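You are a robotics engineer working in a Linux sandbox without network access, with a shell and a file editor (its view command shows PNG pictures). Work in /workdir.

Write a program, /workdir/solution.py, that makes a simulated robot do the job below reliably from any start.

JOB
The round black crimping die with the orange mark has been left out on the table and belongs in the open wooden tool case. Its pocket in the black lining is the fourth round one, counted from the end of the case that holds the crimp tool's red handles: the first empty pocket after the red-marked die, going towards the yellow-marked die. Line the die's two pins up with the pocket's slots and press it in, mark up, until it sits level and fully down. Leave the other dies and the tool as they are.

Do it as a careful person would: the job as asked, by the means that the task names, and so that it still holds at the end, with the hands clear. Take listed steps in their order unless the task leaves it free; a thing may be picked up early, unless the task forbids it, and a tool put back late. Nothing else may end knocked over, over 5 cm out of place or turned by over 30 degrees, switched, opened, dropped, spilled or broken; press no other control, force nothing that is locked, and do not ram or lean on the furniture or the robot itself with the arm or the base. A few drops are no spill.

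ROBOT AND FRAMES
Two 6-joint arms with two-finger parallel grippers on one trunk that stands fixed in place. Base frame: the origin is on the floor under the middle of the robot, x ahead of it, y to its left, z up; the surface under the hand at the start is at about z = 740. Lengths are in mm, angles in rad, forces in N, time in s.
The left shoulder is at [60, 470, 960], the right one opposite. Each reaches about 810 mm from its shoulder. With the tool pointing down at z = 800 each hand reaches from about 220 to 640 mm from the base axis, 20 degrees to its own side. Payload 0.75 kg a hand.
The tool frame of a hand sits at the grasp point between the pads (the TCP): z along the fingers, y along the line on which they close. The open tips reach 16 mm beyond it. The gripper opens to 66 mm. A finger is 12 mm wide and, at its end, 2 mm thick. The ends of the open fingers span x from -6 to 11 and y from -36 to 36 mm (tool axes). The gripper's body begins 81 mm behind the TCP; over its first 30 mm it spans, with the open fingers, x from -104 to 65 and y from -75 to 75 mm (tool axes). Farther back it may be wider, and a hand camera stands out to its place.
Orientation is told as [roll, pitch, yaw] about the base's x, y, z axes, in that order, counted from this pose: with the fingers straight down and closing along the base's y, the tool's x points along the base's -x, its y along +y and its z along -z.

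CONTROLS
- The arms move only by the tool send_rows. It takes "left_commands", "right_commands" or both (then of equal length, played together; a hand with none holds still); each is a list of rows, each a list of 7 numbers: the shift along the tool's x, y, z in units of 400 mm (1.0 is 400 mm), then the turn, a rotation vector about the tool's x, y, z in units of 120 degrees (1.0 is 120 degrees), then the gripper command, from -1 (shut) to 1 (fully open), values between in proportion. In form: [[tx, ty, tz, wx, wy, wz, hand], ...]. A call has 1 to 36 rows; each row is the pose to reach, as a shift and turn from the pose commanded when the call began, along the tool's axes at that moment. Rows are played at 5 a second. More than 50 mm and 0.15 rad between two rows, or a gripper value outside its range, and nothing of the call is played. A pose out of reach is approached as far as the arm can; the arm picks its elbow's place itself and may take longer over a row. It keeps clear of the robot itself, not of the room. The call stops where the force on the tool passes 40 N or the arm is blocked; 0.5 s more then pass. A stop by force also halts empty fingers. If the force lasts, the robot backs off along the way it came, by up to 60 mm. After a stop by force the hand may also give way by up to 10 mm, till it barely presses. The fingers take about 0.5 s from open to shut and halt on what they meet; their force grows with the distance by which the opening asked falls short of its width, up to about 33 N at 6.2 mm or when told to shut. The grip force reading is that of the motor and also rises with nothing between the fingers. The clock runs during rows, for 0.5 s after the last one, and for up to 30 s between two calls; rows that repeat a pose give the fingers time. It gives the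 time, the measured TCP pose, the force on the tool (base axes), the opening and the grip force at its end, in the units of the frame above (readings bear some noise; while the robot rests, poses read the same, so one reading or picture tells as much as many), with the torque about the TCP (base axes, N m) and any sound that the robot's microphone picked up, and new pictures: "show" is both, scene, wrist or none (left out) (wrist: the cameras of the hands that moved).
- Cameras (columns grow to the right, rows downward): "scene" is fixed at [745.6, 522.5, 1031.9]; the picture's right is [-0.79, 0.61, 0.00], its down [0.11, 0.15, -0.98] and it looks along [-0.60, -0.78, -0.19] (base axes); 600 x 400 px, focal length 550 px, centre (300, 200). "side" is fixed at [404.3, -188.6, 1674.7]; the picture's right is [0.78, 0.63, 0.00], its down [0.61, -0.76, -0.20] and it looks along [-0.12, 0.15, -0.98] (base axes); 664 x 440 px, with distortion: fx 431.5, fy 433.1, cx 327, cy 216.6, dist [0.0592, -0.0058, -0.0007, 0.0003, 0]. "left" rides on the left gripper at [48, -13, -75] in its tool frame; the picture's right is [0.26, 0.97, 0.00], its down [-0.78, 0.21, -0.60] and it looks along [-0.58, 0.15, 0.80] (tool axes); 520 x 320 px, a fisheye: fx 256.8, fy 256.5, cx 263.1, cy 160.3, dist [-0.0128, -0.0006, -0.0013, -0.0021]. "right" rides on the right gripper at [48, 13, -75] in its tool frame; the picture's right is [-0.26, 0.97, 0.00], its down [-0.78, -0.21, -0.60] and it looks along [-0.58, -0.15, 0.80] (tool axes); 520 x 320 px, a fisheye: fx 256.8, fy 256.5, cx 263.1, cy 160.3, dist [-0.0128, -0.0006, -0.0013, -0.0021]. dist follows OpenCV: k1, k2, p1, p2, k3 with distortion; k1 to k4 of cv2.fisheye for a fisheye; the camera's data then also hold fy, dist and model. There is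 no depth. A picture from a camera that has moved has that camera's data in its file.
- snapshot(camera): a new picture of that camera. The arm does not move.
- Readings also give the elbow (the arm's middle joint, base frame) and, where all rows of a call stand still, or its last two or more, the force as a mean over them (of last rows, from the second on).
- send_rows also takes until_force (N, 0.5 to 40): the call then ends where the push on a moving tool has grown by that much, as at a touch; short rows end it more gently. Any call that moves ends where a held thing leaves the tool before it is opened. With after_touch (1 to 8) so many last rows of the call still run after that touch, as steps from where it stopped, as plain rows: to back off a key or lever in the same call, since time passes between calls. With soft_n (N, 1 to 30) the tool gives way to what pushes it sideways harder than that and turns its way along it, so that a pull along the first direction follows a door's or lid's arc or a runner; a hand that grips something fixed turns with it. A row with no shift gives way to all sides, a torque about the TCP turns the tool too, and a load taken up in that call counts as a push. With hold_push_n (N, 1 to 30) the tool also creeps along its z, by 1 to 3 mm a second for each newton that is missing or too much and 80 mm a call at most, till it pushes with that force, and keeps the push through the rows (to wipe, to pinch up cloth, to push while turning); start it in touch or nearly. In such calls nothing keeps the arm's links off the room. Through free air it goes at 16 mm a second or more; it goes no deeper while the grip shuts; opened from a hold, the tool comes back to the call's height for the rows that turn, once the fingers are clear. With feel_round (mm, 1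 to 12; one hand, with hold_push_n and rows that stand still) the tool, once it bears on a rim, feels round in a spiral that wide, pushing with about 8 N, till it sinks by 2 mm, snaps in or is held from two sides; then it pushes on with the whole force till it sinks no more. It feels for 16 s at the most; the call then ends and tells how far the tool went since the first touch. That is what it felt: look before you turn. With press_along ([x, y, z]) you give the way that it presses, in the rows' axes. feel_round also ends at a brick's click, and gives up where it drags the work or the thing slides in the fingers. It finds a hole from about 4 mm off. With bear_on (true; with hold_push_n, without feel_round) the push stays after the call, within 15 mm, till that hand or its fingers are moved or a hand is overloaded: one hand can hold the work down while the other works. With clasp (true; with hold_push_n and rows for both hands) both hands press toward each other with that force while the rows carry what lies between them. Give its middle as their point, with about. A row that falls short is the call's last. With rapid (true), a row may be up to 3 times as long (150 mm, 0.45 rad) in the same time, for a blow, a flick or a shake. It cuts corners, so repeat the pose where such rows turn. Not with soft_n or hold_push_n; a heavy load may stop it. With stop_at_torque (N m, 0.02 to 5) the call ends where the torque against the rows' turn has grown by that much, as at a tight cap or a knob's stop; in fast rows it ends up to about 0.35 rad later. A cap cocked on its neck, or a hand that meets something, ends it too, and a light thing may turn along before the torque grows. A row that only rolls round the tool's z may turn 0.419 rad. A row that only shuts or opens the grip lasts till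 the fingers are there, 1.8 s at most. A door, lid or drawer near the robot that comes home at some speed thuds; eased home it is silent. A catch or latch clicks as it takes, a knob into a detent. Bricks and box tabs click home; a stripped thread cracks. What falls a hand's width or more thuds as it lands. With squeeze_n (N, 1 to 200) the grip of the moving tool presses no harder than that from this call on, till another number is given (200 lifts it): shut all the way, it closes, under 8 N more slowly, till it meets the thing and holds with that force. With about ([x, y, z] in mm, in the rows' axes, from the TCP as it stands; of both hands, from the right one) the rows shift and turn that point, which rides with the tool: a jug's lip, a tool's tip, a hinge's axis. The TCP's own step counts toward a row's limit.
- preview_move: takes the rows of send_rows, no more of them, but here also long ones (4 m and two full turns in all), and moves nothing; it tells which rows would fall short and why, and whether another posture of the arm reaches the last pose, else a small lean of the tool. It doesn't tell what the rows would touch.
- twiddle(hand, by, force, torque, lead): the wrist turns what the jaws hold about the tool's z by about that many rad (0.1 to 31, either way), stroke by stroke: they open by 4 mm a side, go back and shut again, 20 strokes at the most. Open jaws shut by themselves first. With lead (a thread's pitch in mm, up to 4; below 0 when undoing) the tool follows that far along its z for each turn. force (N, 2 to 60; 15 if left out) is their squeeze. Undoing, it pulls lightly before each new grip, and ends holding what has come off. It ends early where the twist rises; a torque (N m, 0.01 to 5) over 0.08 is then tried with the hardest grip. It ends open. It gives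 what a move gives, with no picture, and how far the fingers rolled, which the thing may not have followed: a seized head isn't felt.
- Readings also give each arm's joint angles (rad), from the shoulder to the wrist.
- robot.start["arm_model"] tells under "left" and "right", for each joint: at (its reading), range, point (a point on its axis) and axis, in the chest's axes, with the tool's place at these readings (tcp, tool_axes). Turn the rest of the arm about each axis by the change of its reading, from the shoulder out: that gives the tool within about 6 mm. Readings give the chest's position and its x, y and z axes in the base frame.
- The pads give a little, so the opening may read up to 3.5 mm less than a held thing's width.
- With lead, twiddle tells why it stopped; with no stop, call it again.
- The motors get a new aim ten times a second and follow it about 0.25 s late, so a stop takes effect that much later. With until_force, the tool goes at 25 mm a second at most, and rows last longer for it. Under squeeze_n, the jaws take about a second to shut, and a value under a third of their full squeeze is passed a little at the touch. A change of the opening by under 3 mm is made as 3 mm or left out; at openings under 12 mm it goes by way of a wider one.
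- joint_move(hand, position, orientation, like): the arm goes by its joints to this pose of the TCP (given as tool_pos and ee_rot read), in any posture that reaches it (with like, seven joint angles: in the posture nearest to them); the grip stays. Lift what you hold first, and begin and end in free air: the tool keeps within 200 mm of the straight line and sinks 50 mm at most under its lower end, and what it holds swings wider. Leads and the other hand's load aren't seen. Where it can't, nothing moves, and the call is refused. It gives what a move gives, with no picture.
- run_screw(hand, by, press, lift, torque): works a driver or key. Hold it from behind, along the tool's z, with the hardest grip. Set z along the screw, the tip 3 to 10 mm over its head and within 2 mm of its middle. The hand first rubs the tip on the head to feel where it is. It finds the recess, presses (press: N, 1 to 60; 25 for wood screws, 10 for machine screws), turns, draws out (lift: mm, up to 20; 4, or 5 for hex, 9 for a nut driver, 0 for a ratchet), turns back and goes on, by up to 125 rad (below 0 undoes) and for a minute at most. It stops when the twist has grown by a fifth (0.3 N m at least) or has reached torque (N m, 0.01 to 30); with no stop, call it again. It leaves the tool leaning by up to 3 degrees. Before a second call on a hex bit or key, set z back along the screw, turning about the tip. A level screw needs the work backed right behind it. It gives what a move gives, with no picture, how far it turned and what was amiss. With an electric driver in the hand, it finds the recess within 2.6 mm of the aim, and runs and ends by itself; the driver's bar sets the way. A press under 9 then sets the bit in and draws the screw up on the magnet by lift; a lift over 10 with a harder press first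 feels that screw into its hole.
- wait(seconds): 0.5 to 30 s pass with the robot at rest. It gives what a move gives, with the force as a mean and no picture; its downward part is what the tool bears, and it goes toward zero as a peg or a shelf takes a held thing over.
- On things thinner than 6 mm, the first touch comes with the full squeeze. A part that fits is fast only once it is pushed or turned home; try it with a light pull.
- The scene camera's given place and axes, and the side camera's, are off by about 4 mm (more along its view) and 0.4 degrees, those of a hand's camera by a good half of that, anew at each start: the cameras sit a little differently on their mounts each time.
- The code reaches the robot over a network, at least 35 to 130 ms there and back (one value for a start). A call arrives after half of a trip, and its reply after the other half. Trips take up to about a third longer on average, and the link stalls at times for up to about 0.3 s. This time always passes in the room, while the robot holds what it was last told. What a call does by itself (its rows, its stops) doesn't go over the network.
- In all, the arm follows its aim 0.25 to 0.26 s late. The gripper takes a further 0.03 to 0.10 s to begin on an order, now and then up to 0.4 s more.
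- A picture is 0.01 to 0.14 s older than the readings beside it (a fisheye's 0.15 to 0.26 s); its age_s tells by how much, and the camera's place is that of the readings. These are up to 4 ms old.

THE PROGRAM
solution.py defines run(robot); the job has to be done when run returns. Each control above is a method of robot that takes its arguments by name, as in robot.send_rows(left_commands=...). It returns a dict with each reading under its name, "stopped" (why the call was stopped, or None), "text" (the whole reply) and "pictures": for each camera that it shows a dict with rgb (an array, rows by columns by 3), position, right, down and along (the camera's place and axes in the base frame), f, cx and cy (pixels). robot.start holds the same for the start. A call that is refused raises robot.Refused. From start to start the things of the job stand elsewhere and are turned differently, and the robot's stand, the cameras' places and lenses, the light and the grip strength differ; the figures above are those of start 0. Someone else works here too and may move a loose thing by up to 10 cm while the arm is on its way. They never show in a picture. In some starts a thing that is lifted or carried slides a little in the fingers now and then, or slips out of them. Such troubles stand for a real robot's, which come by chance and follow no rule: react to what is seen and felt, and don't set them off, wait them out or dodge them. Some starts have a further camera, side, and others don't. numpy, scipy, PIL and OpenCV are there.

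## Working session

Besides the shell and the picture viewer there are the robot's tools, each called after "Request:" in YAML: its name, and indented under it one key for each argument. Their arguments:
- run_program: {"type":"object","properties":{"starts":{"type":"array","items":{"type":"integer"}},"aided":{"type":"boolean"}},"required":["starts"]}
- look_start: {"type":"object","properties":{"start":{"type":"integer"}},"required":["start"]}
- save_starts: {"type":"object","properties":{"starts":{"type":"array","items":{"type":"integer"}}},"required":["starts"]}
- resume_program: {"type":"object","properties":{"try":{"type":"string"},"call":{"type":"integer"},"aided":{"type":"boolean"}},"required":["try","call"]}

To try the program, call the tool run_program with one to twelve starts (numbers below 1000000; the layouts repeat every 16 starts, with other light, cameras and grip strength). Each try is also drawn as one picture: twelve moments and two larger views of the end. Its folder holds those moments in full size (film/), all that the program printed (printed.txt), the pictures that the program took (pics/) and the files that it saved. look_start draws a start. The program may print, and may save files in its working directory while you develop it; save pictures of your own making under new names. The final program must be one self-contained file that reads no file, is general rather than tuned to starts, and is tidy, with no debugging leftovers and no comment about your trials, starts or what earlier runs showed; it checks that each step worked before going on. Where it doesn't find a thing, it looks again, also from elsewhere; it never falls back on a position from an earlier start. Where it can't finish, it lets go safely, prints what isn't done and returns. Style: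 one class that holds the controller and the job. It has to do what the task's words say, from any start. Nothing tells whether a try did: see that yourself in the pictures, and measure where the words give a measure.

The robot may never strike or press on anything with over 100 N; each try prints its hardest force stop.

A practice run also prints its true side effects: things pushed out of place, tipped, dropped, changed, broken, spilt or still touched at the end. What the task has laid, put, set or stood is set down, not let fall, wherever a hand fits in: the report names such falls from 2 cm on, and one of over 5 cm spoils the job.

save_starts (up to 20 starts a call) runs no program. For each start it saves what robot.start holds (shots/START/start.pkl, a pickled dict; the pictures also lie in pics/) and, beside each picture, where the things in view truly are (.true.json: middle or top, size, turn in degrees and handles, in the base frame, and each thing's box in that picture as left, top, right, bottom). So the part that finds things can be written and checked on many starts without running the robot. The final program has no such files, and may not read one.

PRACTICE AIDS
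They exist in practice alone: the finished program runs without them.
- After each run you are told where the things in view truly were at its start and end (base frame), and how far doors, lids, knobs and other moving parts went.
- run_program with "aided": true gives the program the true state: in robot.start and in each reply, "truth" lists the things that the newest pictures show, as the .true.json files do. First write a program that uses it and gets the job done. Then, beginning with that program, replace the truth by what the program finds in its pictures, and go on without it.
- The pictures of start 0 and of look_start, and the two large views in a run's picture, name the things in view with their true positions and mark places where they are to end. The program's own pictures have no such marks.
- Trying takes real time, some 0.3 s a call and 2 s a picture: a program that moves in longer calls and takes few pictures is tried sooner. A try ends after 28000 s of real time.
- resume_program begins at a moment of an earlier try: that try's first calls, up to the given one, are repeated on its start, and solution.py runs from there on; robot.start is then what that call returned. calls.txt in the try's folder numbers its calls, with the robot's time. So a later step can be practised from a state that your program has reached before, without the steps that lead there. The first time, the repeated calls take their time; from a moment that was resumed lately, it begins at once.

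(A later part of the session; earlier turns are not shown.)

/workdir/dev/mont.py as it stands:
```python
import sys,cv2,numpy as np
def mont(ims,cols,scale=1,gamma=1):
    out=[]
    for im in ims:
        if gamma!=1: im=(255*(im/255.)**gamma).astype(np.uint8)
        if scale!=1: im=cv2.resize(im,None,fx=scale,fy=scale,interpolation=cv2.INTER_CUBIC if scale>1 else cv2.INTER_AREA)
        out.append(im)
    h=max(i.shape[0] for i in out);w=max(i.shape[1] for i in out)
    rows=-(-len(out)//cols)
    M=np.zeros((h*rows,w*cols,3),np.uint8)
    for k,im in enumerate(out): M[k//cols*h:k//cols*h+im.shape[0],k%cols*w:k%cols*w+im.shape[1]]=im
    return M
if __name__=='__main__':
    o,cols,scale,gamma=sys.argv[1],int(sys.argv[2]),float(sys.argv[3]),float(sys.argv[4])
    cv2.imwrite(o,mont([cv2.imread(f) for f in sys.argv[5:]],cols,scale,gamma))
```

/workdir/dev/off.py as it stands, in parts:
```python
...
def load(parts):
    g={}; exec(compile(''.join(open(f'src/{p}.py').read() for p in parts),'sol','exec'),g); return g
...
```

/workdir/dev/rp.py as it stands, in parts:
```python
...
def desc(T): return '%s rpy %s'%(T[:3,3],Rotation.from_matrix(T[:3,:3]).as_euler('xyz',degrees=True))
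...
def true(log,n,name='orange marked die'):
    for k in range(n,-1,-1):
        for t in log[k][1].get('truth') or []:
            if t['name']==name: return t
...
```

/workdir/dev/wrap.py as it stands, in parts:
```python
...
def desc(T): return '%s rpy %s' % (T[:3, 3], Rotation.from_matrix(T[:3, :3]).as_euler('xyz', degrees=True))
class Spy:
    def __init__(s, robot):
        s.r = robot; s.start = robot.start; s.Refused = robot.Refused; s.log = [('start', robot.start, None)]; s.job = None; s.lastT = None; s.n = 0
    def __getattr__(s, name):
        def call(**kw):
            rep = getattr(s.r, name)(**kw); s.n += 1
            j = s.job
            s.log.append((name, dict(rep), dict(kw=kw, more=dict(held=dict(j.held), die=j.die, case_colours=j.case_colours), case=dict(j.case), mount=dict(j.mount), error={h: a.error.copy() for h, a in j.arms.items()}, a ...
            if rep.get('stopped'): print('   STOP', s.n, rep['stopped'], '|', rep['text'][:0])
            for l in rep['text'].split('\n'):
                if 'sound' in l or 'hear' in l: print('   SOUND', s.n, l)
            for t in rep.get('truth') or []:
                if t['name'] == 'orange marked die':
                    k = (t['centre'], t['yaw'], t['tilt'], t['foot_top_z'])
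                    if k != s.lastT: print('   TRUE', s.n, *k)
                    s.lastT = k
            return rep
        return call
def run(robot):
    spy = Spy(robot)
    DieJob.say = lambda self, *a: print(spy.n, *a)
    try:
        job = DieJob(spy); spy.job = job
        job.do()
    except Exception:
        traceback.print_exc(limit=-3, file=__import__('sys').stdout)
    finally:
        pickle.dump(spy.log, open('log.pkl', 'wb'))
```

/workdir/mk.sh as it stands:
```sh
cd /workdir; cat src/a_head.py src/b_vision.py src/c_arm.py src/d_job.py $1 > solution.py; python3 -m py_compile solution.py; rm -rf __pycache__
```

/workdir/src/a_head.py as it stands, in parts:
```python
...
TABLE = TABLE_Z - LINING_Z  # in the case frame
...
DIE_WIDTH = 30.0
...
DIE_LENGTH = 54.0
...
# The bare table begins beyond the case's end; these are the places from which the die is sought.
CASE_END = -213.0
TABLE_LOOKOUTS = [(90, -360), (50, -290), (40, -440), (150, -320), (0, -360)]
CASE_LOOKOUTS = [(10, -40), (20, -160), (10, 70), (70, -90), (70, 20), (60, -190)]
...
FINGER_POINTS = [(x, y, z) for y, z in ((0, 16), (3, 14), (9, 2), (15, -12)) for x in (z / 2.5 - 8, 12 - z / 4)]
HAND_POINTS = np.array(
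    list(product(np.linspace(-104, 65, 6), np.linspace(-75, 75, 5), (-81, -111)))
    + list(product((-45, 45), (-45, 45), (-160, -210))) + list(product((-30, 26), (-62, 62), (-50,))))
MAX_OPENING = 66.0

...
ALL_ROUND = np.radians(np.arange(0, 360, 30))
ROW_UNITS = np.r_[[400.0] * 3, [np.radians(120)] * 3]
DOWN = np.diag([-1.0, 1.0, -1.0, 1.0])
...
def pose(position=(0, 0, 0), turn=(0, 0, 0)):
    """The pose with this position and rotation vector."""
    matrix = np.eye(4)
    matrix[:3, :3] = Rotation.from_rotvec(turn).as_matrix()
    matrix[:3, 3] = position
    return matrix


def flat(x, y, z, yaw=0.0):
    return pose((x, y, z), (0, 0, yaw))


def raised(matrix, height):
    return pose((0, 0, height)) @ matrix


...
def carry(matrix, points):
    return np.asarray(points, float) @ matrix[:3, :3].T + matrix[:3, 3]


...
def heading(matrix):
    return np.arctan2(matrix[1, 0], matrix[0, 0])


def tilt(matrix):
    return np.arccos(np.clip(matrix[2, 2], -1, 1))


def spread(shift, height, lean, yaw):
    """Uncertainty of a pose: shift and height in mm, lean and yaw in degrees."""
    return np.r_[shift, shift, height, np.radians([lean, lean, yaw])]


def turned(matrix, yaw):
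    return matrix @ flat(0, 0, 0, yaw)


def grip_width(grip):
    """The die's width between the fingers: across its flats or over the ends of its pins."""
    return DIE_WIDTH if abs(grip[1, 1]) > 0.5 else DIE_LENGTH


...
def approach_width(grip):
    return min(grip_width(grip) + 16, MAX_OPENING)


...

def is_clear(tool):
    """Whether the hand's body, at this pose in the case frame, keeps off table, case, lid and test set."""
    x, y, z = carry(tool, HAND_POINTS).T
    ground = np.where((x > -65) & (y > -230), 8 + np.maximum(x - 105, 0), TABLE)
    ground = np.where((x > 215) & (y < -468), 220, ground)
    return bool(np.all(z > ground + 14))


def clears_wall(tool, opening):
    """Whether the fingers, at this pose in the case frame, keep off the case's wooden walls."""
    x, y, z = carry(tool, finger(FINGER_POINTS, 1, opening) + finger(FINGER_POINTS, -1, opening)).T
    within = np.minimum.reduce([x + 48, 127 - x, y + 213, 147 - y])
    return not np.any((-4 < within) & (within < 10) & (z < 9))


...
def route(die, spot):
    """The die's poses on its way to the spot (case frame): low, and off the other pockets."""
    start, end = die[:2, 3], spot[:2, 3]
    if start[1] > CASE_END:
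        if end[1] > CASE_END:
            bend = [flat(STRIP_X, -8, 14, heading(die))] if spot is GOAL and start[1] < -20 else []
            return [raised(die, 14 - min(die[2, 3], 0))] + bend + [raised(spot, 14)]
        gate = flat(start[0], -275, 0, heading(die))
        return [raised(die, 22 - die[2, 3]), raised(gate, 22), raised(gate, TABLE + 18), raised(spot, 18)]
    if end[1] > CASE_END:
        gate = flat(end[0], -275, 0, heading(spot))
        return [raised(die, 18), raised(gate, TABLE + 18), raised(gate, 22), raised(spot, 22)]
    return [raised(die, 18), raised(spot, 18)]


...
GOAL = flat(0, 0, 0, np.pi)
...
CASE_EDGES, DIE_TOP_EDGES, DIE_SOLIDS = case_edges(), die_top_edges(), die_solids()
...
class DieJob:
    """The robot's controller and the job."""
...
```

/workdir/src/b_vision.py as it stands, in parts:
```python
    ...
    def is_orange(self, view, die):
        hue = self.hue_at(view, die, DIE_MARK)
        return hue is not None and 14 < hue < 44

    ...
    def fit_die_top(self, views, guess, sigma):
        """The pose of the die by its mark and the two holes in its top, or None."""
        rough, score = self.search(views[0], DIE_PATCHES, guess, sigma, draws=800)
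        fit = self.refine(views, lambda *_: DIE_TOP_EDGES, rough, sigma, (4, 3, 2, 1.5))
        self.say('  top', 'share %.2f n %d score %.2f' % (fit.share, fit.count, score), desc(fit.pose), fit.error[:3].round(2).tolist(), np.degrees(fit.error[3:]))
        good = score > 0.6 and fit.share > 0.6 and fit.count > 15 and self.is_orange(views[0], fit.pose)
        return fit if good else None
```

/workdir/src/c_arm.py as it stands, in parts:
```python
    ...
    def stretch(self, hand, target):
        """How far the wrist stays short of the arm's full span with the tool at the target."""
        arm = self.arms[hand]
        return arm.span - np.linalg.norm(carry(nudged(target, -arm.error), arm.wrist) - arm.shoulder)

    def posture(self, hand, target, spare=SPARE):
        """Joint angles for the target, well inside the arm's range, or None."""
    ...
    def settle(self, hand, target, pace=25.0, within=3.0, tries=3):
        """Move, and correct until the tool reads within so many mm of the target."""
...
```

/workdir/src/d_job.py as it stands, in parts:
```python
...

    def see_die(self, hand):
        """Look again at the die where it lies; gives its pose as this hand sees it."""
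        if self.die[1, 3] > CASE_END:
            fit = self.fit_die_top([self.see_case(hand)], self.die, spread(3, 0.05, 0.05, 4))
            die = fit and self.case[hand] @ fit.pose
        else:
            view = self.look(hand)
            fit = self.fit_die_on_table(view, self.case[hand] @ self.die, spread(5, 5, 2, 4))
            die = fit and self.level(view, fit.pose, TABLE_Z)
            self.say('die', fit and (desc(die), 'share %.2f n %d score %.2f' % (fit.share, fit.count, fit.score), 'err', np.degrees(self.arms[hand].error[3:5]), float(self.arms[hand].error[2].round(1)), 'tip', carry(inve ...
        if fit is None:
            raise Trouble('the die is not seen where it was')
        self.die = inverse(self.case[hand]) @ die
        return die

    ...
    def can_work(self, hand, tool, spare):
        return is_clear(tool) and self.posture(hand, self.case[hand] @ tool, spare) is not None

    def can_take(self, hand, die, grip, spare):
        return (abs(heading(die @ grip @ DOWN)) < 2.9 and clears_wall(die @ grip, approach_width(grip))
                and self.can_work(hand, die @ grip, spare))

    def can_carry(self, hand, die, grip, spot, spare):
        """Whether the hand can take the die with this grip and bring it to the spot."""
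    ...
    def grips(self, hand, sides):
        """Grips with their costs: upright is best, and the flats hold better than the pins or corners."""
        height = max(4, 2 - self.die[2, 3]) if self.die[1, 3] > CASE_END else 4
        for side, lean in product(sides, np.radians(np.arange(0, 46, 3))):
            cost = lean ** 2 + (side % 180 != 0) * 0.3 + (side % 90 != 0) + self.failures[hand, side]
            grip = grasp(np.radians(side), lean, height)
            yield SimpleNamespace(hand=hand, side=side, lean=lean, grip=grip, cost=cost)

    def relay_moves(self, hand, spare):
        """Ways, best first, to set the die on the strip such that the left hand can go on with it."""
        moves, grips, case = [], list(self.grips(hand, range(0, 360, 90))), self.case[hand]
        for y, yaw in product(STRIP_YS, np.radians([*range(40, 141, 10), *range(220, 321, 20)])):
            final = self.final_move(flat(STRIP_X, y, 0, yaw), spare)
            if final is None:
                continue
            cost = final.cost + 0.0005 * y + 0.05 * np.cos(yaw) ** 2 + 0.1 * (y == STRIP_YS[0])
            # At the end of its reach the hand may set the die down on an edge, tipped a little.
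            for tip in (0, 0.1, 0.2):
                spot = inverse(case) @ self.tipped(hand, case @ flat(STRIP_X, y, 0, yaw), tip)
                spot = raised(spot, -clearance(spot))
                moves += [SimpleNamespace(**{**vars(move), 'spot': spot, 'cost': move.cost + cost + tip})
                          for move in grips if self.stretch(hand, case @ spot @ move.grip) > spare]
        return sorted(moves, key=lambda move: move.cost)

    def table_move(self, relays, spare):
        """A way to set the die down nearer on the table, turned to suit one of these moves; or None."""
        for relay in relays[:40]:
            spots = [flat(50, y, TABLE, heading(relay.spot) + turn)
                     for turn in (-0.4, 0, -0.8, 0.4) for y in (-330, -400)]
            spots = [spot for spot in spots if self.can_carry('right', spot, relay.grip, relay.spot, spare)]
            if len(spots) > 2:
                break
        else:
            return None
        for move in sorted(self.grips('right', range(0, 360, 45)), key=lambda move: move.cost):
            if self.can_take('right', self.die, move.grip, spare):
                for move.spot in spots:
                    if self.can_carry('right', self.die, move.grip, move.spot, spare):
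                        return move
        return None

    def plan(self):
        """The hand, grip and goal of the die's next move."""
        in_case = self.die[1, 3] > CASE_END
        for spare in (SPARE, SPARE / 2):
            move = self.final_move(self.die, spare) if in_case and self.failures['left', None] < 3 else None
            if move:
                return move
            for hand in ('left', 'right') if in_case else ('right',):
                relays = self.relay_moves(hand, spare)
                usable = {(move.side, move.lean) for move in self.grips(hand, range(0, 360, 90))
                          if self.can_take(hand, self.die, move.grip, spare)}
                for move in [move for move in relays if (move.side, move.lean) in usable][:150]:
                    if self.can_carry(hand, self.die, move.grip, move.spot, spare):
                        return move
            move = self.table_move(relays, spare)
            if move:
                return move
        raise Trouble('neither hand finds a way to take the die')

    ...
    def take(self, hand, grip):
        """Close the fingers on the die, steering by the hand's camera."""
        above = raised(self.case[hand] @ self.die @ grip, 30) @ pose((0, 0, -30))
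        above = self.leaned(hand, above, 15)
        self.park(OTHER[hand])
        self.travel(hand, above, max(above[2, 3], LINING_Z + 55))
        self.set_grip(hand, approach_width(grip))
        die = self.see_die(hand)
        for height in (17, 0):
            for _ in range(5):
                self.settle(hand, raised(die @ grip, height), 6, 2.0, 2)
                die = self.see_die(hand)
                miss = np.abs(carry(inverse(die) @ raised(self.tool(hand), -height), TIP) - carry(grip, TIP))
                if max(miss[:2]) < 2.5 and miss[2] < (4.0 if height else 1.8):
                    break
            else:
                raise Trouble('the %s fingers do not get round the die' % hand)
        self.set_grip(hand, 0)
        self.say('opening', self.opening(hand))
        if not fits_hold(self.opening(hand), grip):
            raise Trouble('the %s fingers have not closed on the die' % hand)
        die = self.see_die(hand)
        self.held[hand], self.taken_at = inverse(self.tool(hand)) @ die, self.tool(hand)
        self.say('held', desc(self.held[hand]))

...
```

```bash
cd /workdir && python3 - <<'E'
import re
def sub(f,a,b):
    s=open(f).read(); assert s.count(a)==1,(f,a,s.count(a)); open(f,'w').write(s.replace(a,b))
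A,B,D='src/a_head.py','src/b_vision.py','src/d_job.py'
sub(A,'''def is_clear(tool):
    """Whether the hand's body, at this pose in the case frame, keeps off table, case, lid and test set."""
    x, y, z = carry(tool, HAND_POINTS).T
    ground = np.where((x > -65) & (y > -230), 8 + np.maximum(x - 105, 0), TABLE)
    ground = np.where((x > 215) & (y < -468), 220, ground)
    return bool(np.all(z > ground + 14))
''','''def is_clear(tool, margin):
    """Whether the hand's body, at this pose in the case frame, keeps off table, case, lid and test set."""
    x, y, z = carry(tool, HAND_POINTS).T
    ground = np.where((x > -53 - margin) & (y > CASE_END - margin), 8 + np.maximum(x - HINGE_X, 0), TABLE)
    ground = np.where((x > 228 - margin) & (y < -487 + margin), 220, ground)
    return bool(np.all(z > ground + margin))
''')
sub(A,'''CASE_END = -213.0
''','''CASE_END, HINGE_X = -213.0, 128.0
''')
sub(A,'''    if end[1] > CASE_END:
        gate = flat(end[0], -275, 0, heading(spot))
        return [raised(die, 18), raised(gate, TABLE + 18), raised(gate, 22), raised(spot, 22)]
    return [raised(die, 18), raised(spot, 18)]
''','''    lifted = pose((0, min(-265 - start[1], 0), 18)) @ die
    if end[1] > CASE_END:
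        gate = flat(end[0], -275, 0, heading(spot))
        return [lifted, raised(gate, TABLE + 18), raised(gate, 22), raised(spot, 22)]
    return [lifted, raised(spot, 18)]
''')
sub(D,'return is_clear(tool) and','return is_clear(tool, 0.8 * spare) and')
sub(D,'+ self.failures[hand, side]','+ 0.15 * self.failures[hand, side]')
sub(D,'np.radians(np.arange(0, 46, 3))','np.radians(np.arange(0, 52, 3))')
sub(D,'for _ in range(5):\n                self.settle(hand, raised(die @ grip','for _ in range(7):\n                self.settle(hand, raised(die @ grip')
sub(B,'''        good = score > 0.6 and fit.share > 0.6 and fit.count > 15 and self.is_orange(views[0], fit.pose)
        return fit if good else None''','''        good = score > 0.6 and fit.share > 0.6 and fit.count > 15 or fit.share > 0.85 and fit.count > 40
        return fit if good and self.is_orange(views[0], fit.pose) else None''')
E
cat > dev/plan2.py <<'E'
exec(open('dev/rp.py').read())
from multiprocessing import Pool
np.set_printoptions(precision=0)
def chain(j):
    out=[]
    for k in range(4):
        m=j.plan(); hand,side,grip,spot=m.hand,m.side,m.grip,m.spot
        out.append('%s%s/%d'%(hand[0],'F' if side is None else side,np.degrees(tilt(grip@DOWN)).round())+('' if side is None else '>%s%d'%('T' if spot[2,3]<0 else 'y%d h'%spot[1,3],round(np.degrees(heading(spot))))+'t%d'%np.degrees(tilt(spot)).round()))
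        if spot is GOAL: return out
        j.die=flat(*spot[:2,3],min(spot[2,3],0),heading(spot))
    return out+['LOOP']
DieJob.say=lambda *a:None
L=[]
for i in range(16):
    st=pickle.load(open(f'shots/{i}/start.pkl','rb')); T={}
    for f in glob.glob(f'shots/{i}/pics/*.true.json'):
        for t in json.load(open(f))['things']: T[t['name']]=t
    c=np.array(T['red marked die']['centre'])-[1,36,-5]; d=T['orange marked die']
    L.append((st,c,np.array(d['centre'][:2])-c[:2],np.radians(d['yaw']-90)))
def one(k):
    r=np.random.default_rng(k); i=k%16; st,c,p,yaw=L[i]
    j=DieJob(SimpleNamespace(start=st))
    j.case={'left':flat(*(c+[*r.normal(size=2)*3,0]),r.normal()*.02),'right':flat(*(c+[*r.normal(size=2)*4,0]),r.normal()*.02)}
    if k>=16:
        a=r.uniform(0,2*np.pi); p=p+r.uniform(60,100)*np.array([np.cos(a),np.sin(a)]); yaw+=r.normal()*.1
    j.die=flat(*p,TABLE,yaw); pts=carry(j.die,np.vstack(DIE_SOLIDS))
    if pts[:,1].max()>-218 or (pts[:,0].max()>223 and pts[:,1].min()<-482): return None
    t=time.time()
    try: ch=chain(j)
    except Trouble: ch=None
    return k,i,p,round(np.degrees(yaw)),ch,round(time.time()-t)
if __name__=='__main__':
    res=Counter()
    with Pool(int(os.environ.get('NP',4))) as P:
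        for o in P.imap(one,range(int(sys.argv[1]),int(sys.argv[2]))):
            if o is None: continue
            ch=o[4]; res[len(ch) if ch else 0]+=1
            if o[0]<16 or not ch or len(ch)>3 or o[5]>12 or int(ch[0].split('/')[1].split('>')[0])>38: print(*o,flush=True)
    print(res)
E
nproc; OMP_NUM_THREADS=1 timeout 560 python3 dev/plan2.py 0 400
```

```text
2
0 0 [  71. -365.] -143 ['r180/0>y-97 h100t0', 'lF/10'] 1
1 1 [ 123. -385.] -35 ['r0/21>y-109 h70t0', 'lF/0'] 1
2 2 [ 168. -351.] 45 ['r0/27>y-75 h70t0', 'lF/8'] 1
3 3 [ 124. -376.] -129 ['r270/15>y-97 h120t6', 'lF/10'] 1
4 4 [ 160. -394.] -160 ['r180/9>y-109 h-100t0', 'lF/0'] 1
5 5 [  39. -349.] -98 ['r180/30>y-109 h-120t0', 'lF/0'] 1
6 6 [ 102. -388.] 78 ['r0/18>y-55 h90t6', 'lF/12'] 1
7 7 [ 123. -345.] 18 ['r0/21>y-54 h80t0', 'lF/14'] 1
8 8 [  85. -425.] -45 ['r0/24>y-75 h70t0', 'lF/6'] 1
9 9 [  96. -427.] -104 ['r0/27>y-75 h60t0', 'lF/6'] 1
10 10 [  79. -319.] -84 ['r180/21>T107t0', 'r270/27>y-110 h130t11', 'lF/10'] 3
11 11 [ 182. -337.] 72 ['r270/27>y-55 h130t0', 'lF/18'] 1
12 12 [  44. -348.] 59 ['r0/15>y-75 h100t6', 'lF/14'] 1
13 13 [ 162. -345.] -166 ['r180/18>y-75 h-120t0', 'lF/0'] 1
14 14 [  39. -339.] -61 ['r0/27>y-55 h101t11', 'lF/26'] 1
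15 15 [  92. -365.] -185 ['r270/27>y-109 h130t0', 'lF/20'] 1
27 11 [ 250. -333.] 69 ['r315/39>T117t0', 'r270/27>y-54 h140t0', 'lF/20'] 2
34 2 [ 238. -416.] 46 None 3
59 11 [ 281. -333.] 84 None 2
75 11 [ 270. -380.] 83 None 2
123 11 [ 245. -370.] 70 ['r315/42>T130t0', 'r270/30>y-55 h130t0', 'lF/18'] 2
148 4 [ 204. -447.] -166 ['r135/39>T103t0', 'r0/9>y-110 h80t0', 'lF/4'] 3
170 10 [ 160. -290.] -82 ['r135/42>T163t0', 'r270/30>y-110 h140t11', 'lF/10'] 2
212 4 [ 245. -397.] -167 ['r135/45>T113t0', 'r0/12>y-110 h90t0', 'lF/4'] 3
219 11 [ 247. -320.] 79 None 2
230 6 [ 198. -395.] 75 ['r270/39>y-54 h80t6', 'lF/16'] 2
250 10 [ 125. -252.] -80 None 7
251 11 [ 205. -275.] 67 None 2
283 11 [ 242. -382.] 76 ['r270/42>T55t0', 'r270/24>y-75 h120t0', 'lF/24'] 9
290 2 [ 204. -263.] 44 ['r0/39>y-75 h90t0', 'lF/4'] 1
299 11 [ 244. -312.] 64 ['r315/42>T123t0', 'r0/18>y-75 h101t11', 'lF/28'] 1
308 4 [ 229. -454.] -162 None 3
315 11 [ 259. -291.] 71 None 2
330 10 [ 108. -260.] -80 ['r90/30>T25t0', 'r0/3>T97t0', 'r270/30>y-109 h120t11', 'lF/12'] 10
331 11 [ 210. -421.] 67 ['r270/39>y-54 h90t6', 'lF/28'] 2
337 1 [ 192. -450.] -33 ['r0/39>T-100t0', 'r180/24>y-110 h-100t0', 'lF/0'] 6
338 2 [ 209. -399.] 40 ['r270/39>y-97 h90t0', 'lF/10'] 1
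340 4 [ 201. -440.] -152 ['r90/39>y-110 h-100t0', 'lF/0'] 1
363 11 [ 266. -388.] 75 None 2
379 11 [ 267. -321.] 66 None 2
395 11 [ 249. -347.] 78 ['r315/48>T123t0', 'r270/27>y-55 h140t0', 'lF/18'] 3
Counter({2: 331, 3: 56, 0: 10, 4: 1})
```

```bash
cd /workdir && cat > dev/why.py <<'E'
exec(open('dev/rp.py').read())
np.set_printoptions(precision=0)
st=pickle.load(open(f'shots/10/start.pkl','rb'))
cx,cy,x,y,h=map(float,sys.argv[1:6])
j=DieJob(SimpleNamespace(start=st)); j.case={k:flat(cx,cy,762) for k in j.arms}
j.die=flat(x,y,TABLE,np.radians(h)); spare=14
for side in range(0,360,45):
    row=''
    for m in j.grips('right',[side]):
        t=j.die@m.grip
        c='s' if j.stretch('right',j.case['right']@t)<spare else 'c' if not is_clear(t,.8*spare) else 'w' if not clears_wall(t,approach_width(m.grip)) else 'p' if j.posture('right',j.case['right']@t,spare) is None else 'h' if abs(heading(t@DOWN))>=2.9 else '+'
        row+=c
    print(side,'yaw %.0f'%np.degrees(heading(t@DOWN)),row)
for sp in (28,14):
    R=j.relay_moves('right',sp); print(sp,len(R),[(m.side,round(np.degrees(m.lean)),round(np.degrees(heading(m.spot)))) for m in R[:5]])
    m=j.table_move(R,sp); print(m and (m.side,np.degrees(m.lean),desc(m.spot)))
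E
python3 dev/why.py 490 177 125 -252 -80; python3 dev/why.py 490 177 121 -255 -84;  python3 dev/why.py 490 77 247 -320 79; python3 dev/why.py 490 77 205 -275 67; python3 dev/why.py 440 127 238 -416 46
```

```text
0 yaw -80 ssssssssssssssssss
45 yaw -35 ssssssssssssssssss
90 yaw 10 sssssssssswwwccccc
135 yaw 55 ssssssssss+++++++p
180 yaw 100 ssssssssssssssssss
225 yaw 145 ssssssssssssssssss
270 yaw -170 ssssssssssssssssss
315 yaw -125 ssssssssssssssssss
28 356 [(0, 33, 81), (270, 27, 130), (270, 27, 140), (270, 33, 130), (270, 33, 140)]
(135, np.float64(33.0), '[  50. -400.  -22.] rpy [  0.   0. 153.]')
14 721 [(0, 27, 70), (0, 33, 70), (0, 27, 81), (0, 30, 81), (0, 30, 70)]
None
0 yaw -84 ssssssssssssssssss
45 yaw -39 ssssssssssssssssss
90 yaw 6 sssssssssswwwccccc
135 yaw 51 sssssssss++++++++p
180 yaw 96 ssssssssssssssssss
225 yaw 141 ssssssssssssssssss
270 yaw -174 ssssssssssssssssss
315 yaw -129 ssssssssssssssssss
28 356 [(0, 33, 81), (270, 27, 130), (270, 27, 140), (270, 33, 130), (270, 33, 140)]
(135, np.float64(29.999999999999996), '[  50. -400.  -22.] rpy [  0.   0. 153.]')
14 721 [(0, 27, 70), (0, 33, 70), (0, 27, 81), (0, 30, 81), (0, 30, 70)]
None
0 yaw 79 ssssssssssssssssss
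45 yaw 124 ssssssssssssssssss
90 yaw 169 ssssssssssssssssss
135 yaw -146 ssssssssssssssssss
180 yaw -101 ssssssssssssssssss
225 yaw -56 ssssssssssssssssss
270 yaw -11 sssssssssssssssppc
315 yaw 34 ssssssssssssspp+++
28 759 [(270, 27, 140), (270, 21, 140), (270, 24, 130), (270, 24, 140), (270, 30, 130)]
(315, np.float64(45.0), '[  50. -330.  -22.] rpy [  0.   0. 117.]')
14 1513 [(0, 21, 101), (0, 21, 110), (0, 24, 101), (0, 12, 120), (0, 18, 91)]
(315, np.float64(45.0), '[  50. -330.  -22.] rpy [  0.   0. 123.]')
0 yaw 67 sssssssssssssssspp
45 yaw 112 ssssssssssssssssss
90 yaw 157 ssssssssssssssssss
135 yaw -158 ssssssssssssssssss
180 yaw -113 ssssssssssssssssss
225 yaw -68 ssssssssssssssssss
270 yaw -23 ssssssssssssssssss
315 yaw 22 sssssssssscccc+ppp
28 759 [(270, 27, 140), (270, 21, 140), (270, 24, 130), (270, 24, 140), (270, 30, 130)]
None
14 1513 [(0, 21, 101), (0, 21, 110), (0, 24, 101), (0, 12, 120), (0, 18, 91)]
(315, np.float64(42.0), '[  50. -330.  -22.] rpy [  0.   0. 123.]')
0 yaw 46 sssssscccccccccccc
45 yaw 91 ssssssssssssssssss
90 yaw 136 ssssssssssssssssss
135 yaw -179 ssssssssssssssssss
180 yaw -134 ssssssssssssssssss
225 yaw -89 ssssssssssssssssss
270 yaw -44 sssssssssssssppppp
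315 yaw 1 sssssscccccccccccc
28 2159 [(0, 18, 90), (0, 27, 70), (0, 24, 80), (0, 21, 80), (0, 21, 70)]
None
14 3124 [(0, 18, 80), (0, 15, 80), (0, 18, 90), (0, 18, 70), (0, 18, 80)]
None
```

```bash
cd /workdir && python3 - <<'E'
import cv2,numpy as np
ims=[cv2.imread(f) for f in ['runs/009_start10/film/01_19s.png','runs/009_start10/film/05_89s.png','runs/009_start10/film/06_106s.png','runs/009_start10/pics/000_side.png']]
print([i.shape for i in ims])
g=lambda i:(255*(i/255.)**.6).astype(np.uint8)
a=cv2.resize(g(ims[0][30:260,180:410]),(560,560),interpolation=cv2.INTER_CUBIC)
b=cv2.resize(g(ims[1][0:230,20:250]),(560,560),interpolation=cv2.INTER_CUBIC)
c=cv2.resize(g(ims[3]),(1120,742),interpolation=cv2.INTER_CUBIC)
cv2.imwrite('ov.png',np.vstack([np.hstack([a,b]),c]))
E
```

```text
[(400, 640, 3), (400, 640, 3), (400, 640, 3), (440, 664, 3)]
```

View /workdir/ov.png

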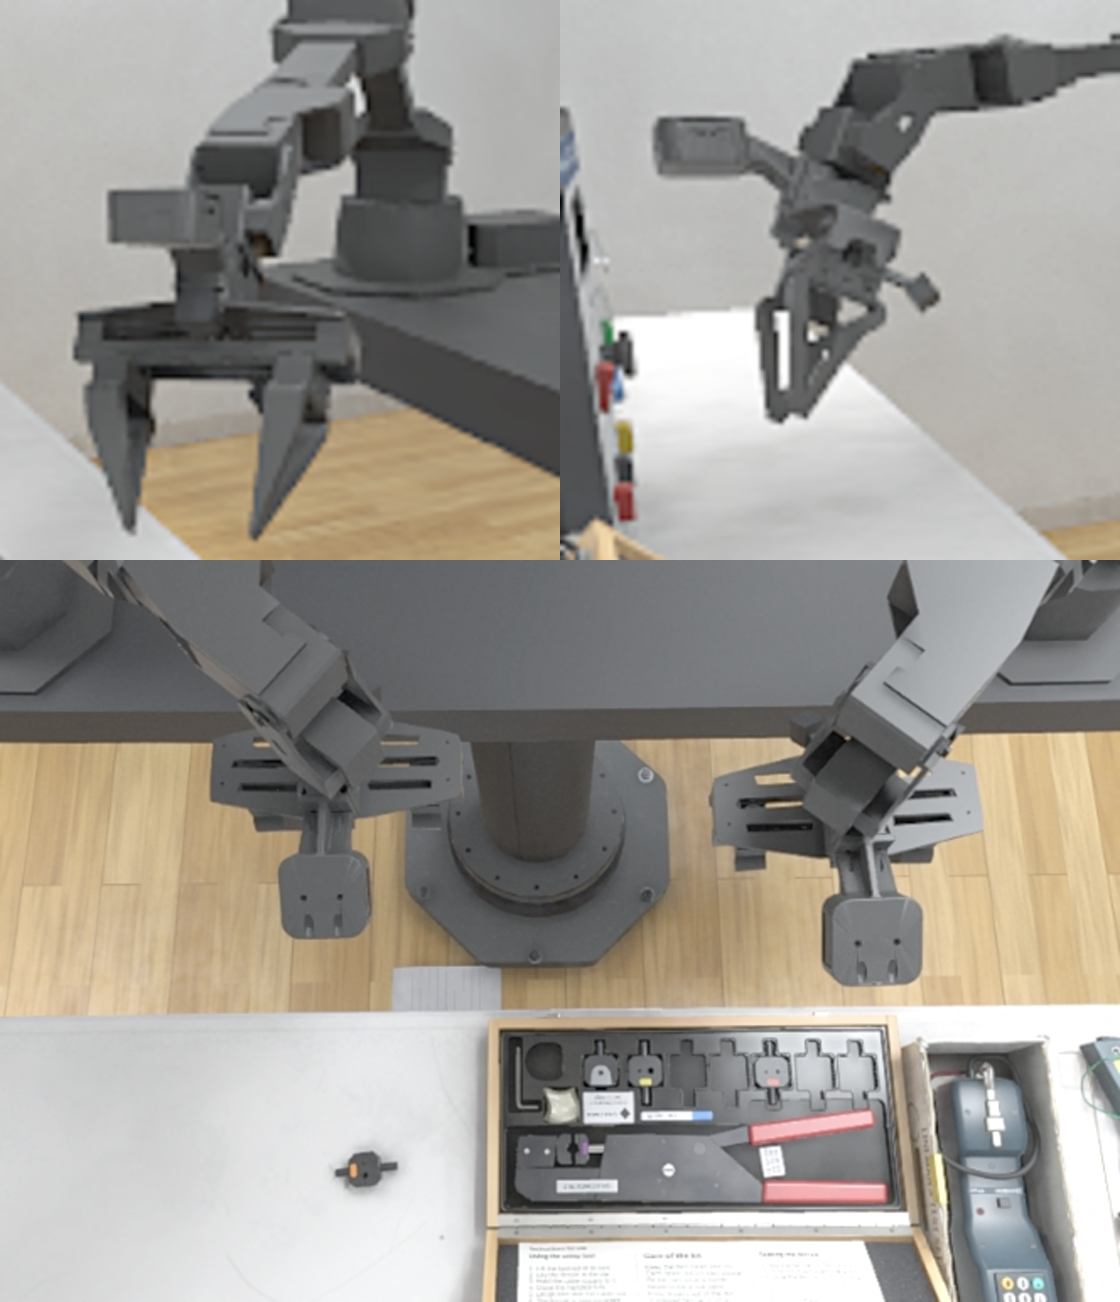

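```bash
cd /workdir && python3 - <<'E'
def sub(f,a,b):
    s=open(f).read(); assert s.count(a)==1,(f,a,s.count(a)); open(f,'w').write(s.replace(a,b))
A,B,C,D='src/a_head.py','src/b_vision.py','src/c_arm.py','src/d_job.py'
sub(A,'''HAND_POINTS = np.array(
    list(product(np.linspace(-104, 65, 6), np.linspace(-75, 75, 5), (-81, -111)))
    + list(product((-45, 45), (-45, 45), (-160, -210))) + list(product((-30, 26), (-62, 62), (-50,))))
''','''HAND_POINTS = np.array([*product((-30, 26), (-62, 62), [-50]),  # the fingers' roots
                        *product((-34, 0, 34), (-75, -38, 0, 38, 75), (-70, -100)),  # their rail
                        *product((-115, -85, -55, 65), (-28, 28), (-81, -111)),  # camera mounts
                        *product((-45, 45), (-45, 45), (-160, -210))])  # the wrist
''')
sub(A,'''    return DIE_WIDTH if abs(grip[1, 1]) > 0.5 else DIE_LENGTH''','''    return DIE_WIDTH if abs(grip[1, 1]) > 0.3 else DIE_LENGTH''')
sub(A,'''    return min(grip_width(grip) + 16, MAX_OPENING)''','''    return DIE_WIDTH + 16 if abs(grip[1, 1]) > 0.9 else MAX_OPENING''')
sub(A,'''ROW_UNITS =''','''SQUARE_SIDES = range(0, 360, 90)  # of the die, in degrees
ANY_SIDES = [side for side in range(0, 360, 15) if side % 180 not in (75, 105)]
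ROW_UNITS =''')
sub(D,'''cost = lean ** 2 + (side % 180 != 0) * 0.3 + (side % 90 != 0) + 0.15''','''cost = lean ** 2 + 0.3 * (side % 180 != 0) + 0.1 * (side % 45 != 0) + 0.15''')
s=open(D).read().replace('range(0, 360, 90)','SQUARE_SIDES'); open(D,'w').write(s)
a=s.index('    def table_move'); b=s.index('    def plan(')
s=s[:a]+'''    def table_move(self, relays, spare):
        """A way to set the die down nearer on the table, if possible turned to suit one of these moves."""
        places, suited = [flat(50, y, TABLE) for y in (-330, -400)], []
        for relay in relays[:40]:
            suited += [spot for spot in (turned(place, heading(relay.spot) + turn)
                                         for turn in (-0.4, 0, -0.8, 0.4) for place in places)
                       if self.can_carry('right', spot, relay.grip, relay.spot, spare)]
            if len(suited) > 2:
                break
        moves = [move for move in sorted(self.grips('right', ANY_SIDES), key=lambda move: move.cost)
                 if self.can_take('right', self.die, move.grip, spare)]
        for spots in (suited, [turned(places[1], heading(self.die) + turn) for turn in (0, 0.5, -0.5)]):
            for move, spot in product(moves[:25], spots):
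                if self.can_carry('right', self.die, move.grip, spot, spare):
                    move.spot = spot
                    return move
        return None

'''+s[b:]
open(D,'w').write(s)
E
OMP_NUM_THREADS=1 NP=2 timeout 570 python3 dev/plan2.py 0 500
```

```text
0 0 [  71. -365.] -143 ['r180/0>y-97 h100t0', 'lF/10'] 1
1 1 [ 123. -385.] -35 ['r0/21>y-109 h70t0', 'lF/0'] 1
2 2 [ 168. -351.] 45 ['r0/27>y-75 h70t0', 'lF/8'] 0
3 3 [ 124. -376.] -129 ['r270/15>y-97 h120t6', 'lF/10'] 0
4 4 [ 160. -394.] -160 ['r180/9>y-109 h-100t0', 'lF/0'] 1
5 5 [  39. -349.] -98 ['r180/30>y-109 h-120t0', 'lF/0'] 1
6 6 [ 102. -388.] 78 ['r0/18>y-55 h90t6', 'lF/12'] 0
7 7 [ 123. -345.] 18 ['r0/21>y-54 h80t0', 'lF/14'] 0
8 8 [  85. -425.] -45 ['r0/24>y-75 h70t0', 'lF/6'] 0
9 9 [  96. -427.] -104 ['r0/27>y-75 h60t0', 'lF/6'] 0
10 10 [  79. -319.] -84 ['r90/12>T58t0', 'r0/33>y-110 h81t11', 'lF/20'] 1
11 11 [ 182. -337.] 72 ['r270/27>y-55 h130t0', 'lF/18'] 0
12 12 [  44. -348.] 59 ['r0/15>y-75 h100t6', 'lF/14'] 0
13 13 [ 162. -345.] -166 ['r180/18>y-75 h-120t0', 'lF/0'] 0
14 14 [  39. -339.] -61 ['r0/27>y-55 h101t11', 'lF/26'] 0
15 15 [  92. -365.] -185 ['r270/27>y-109 h130t0', 'lF/20'] 0
27 11 [ 250. -333.] 69 ['r315/39>T117t0', 'r270/27>y-54 h140t0', 'lF/20'] 1
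34 2 [ 238. -416.] 46 ['r300/42>T47t0', 'r0/27>y-74 h70t0', 'lF/8'] 1
59 11 [ 281. -333.] 84 None 1
74 10 [ 169. -317.] -75 ['r90/33>T-104t0', 'r0/0>T58t0', 'r0/33>y-109 h81t11', 'lF/20'] 3
75 11 [ 270. -380.] 83 None 1
100 4 [ 184. -487.] -156 ['r90/45>y-109 h-120t11', 'lF/0'] 2
123 11 [ 245. -370.] 70 ['r300/39>T130t0', 'r270/30>y-55 h130t0', 'lF/18'] 1
148 4 [ 204. -447.] -166 ['r90/42>y-97 h-100t0', 'lF/0'] 0
170 10 [ 160. -290.] -82 ['r135/42>T163t0', 'r270/30>y-110 h140t11', 'lF/10'] 1
219 11 [ 247. -320.] 79 ['r300/45>T130t0', 'r270/30>y-55 h130t0', 'lF/18'] 1
250 10 [ 125. -252.] -80 ['r135/33>T-80t0', 'r0/0>T58t0', 'r0/33>y-110 h81t11', 'lF/20'] 3
251 11 [ 205. -275.] 67 ['r330/39>T107t0', 'r270/27>y-54 h130t0', 'lF/18'] 1
283 11 [ 242. -382.] 76 ['r270/42>T47t0', 'r270/24>y-75 h120t0', 'lF/24'] 2
290 2 [ 204. -263.] 44 ['r0/39>y-75 h90t0', 'lF/4'] 0
298 10 [ 147. -293.] -89 ['r135/30>T-89t0', 'r0/0>T58t0', 'r0/33>y-109 h80t11', 'lF/18'] 3
299 11 [ 244. -312.] 64 ['r315/39>T123t0', 'r0/18>y-75 h101t11', 'lF/28'] 1
308 4 [ 229. -454.] -162 ['r120/48>T-146t0', 'r180/9>y-109 h-120t0', 'lF/0'] 2
315 11 [ 259. -291.] 71 None 1
329 9 [ 184. -468.] -104 ['r60/42>T-104t0', 'r0/30>y-55 h60t0', 'lF/0'] 1
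337 1 [ 192. -450.] -33 ['r0/39>T-100t0', 'r180/24>y-110 h-100t0', 'lF/0'] 3
338 2 [ 209. -399.] 40 ['r270/39>y-97 h90t0', 'lF/10'] 1
354 2 [ 208. -428.] 43 ['r270/42>y-109 h80t0', 'lF/16'] 1
363 11 [ 266. -388.] 75 None 1
379 11 [ 267. -321.] 66 None 1
395 11 [ 249. -347.] 78 ['r300/42>T140t0', 'r270/27>y-55 h140t0', 'lF/18'] 1
402 2 [ 218. -277.] 39 ['r0/39>y-54 h90t0', 'lF/0'] 0
411 11 [ 200. -435.] 79 ['r300/39>T130t0', 'r270/30>y-55 h130t0', 'lF/18'] 1
491 11 [ 210. -249.] 78 ['r330/45>T117t0', 'r270/27>y-55 h140t0', 'lF/18'] 1
Counter({2: 413, 3: 77, 0: 5, 4: 3})
```

```bash
cd /workdir && python3 - <<'E'
def sub(f,a,b):
    s=open(f).read(); assert s.count(a)==1,(f,a,s.count(a)); open(f,'w').write(s.replace(a,b))
A,B,C,D='src/a_head.py','src/b_vision.py','src/c_arm.py','src/d_job.py'
sub(D,'def see_die(self, hand):','def see_die(self, hand, yaw=4):')
sub(D,'spread(3, 0.05, 0.05, 4))','spread(3, 0.05, 0.05, yaw))')
sub(D,'self.case[hand] @ self.die, spread(5, 5, 2, 4))','self.case[hand] @ self.die, spread(5, 5, 2, yaw))')
sub(D,'''        die = self.see_die(hand)
        self.held[hand], self.taken_at''','''        die = self.see_die(hand, 10)
        self.held[hand], self.taken_at''')
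W='dev/wrap.py'
s=open(W).read()
s=s.replace("class Spy:","DBG = open('debug.txt', 'w'); _print = print\ndef dbg(*a): _print(*a, file=DBG, flush=True)\ndef print(*a, **k): _print(*a, **k); dbg(*a)\nclass Spy:")
s=s.replace("if k != s.lastT: print(","if k != s.lastT: dbg(").replace("lambda self, *a: print(spy.n, *a)","lambda self, *a: dbg(spy.n, *a)")
open(W,'w').write(s)
E
cat dev/wrap.py | head -12; bash mk.sh dev/wrap.py
```

```text
import pickle, traceback, time
np.set_printoptions(suppress=True, linewidth=200, precision=1)
def desc(T): return '%s rpy %s' % (T[:3, 3], Rotation.from_matrix(T[:3, :3]).as_euler('xyz', degrees=True))
DBG = open('debug.txt', 'w'); _print = print
def dbg(*a): _print(*a, file=DBG, flush=True)
def print(*a, **k): _print(*a, **k); dbg(*a)
class Spy:
    def __init__(s, robot):
        s.r = robot; s.start = robot.start; s.Refused = robot.Refused; s.log = [('start', robot.start, None)]; s.job = None; s.lastT = None; s.n = 0
    def __getattr__(s, name):
```

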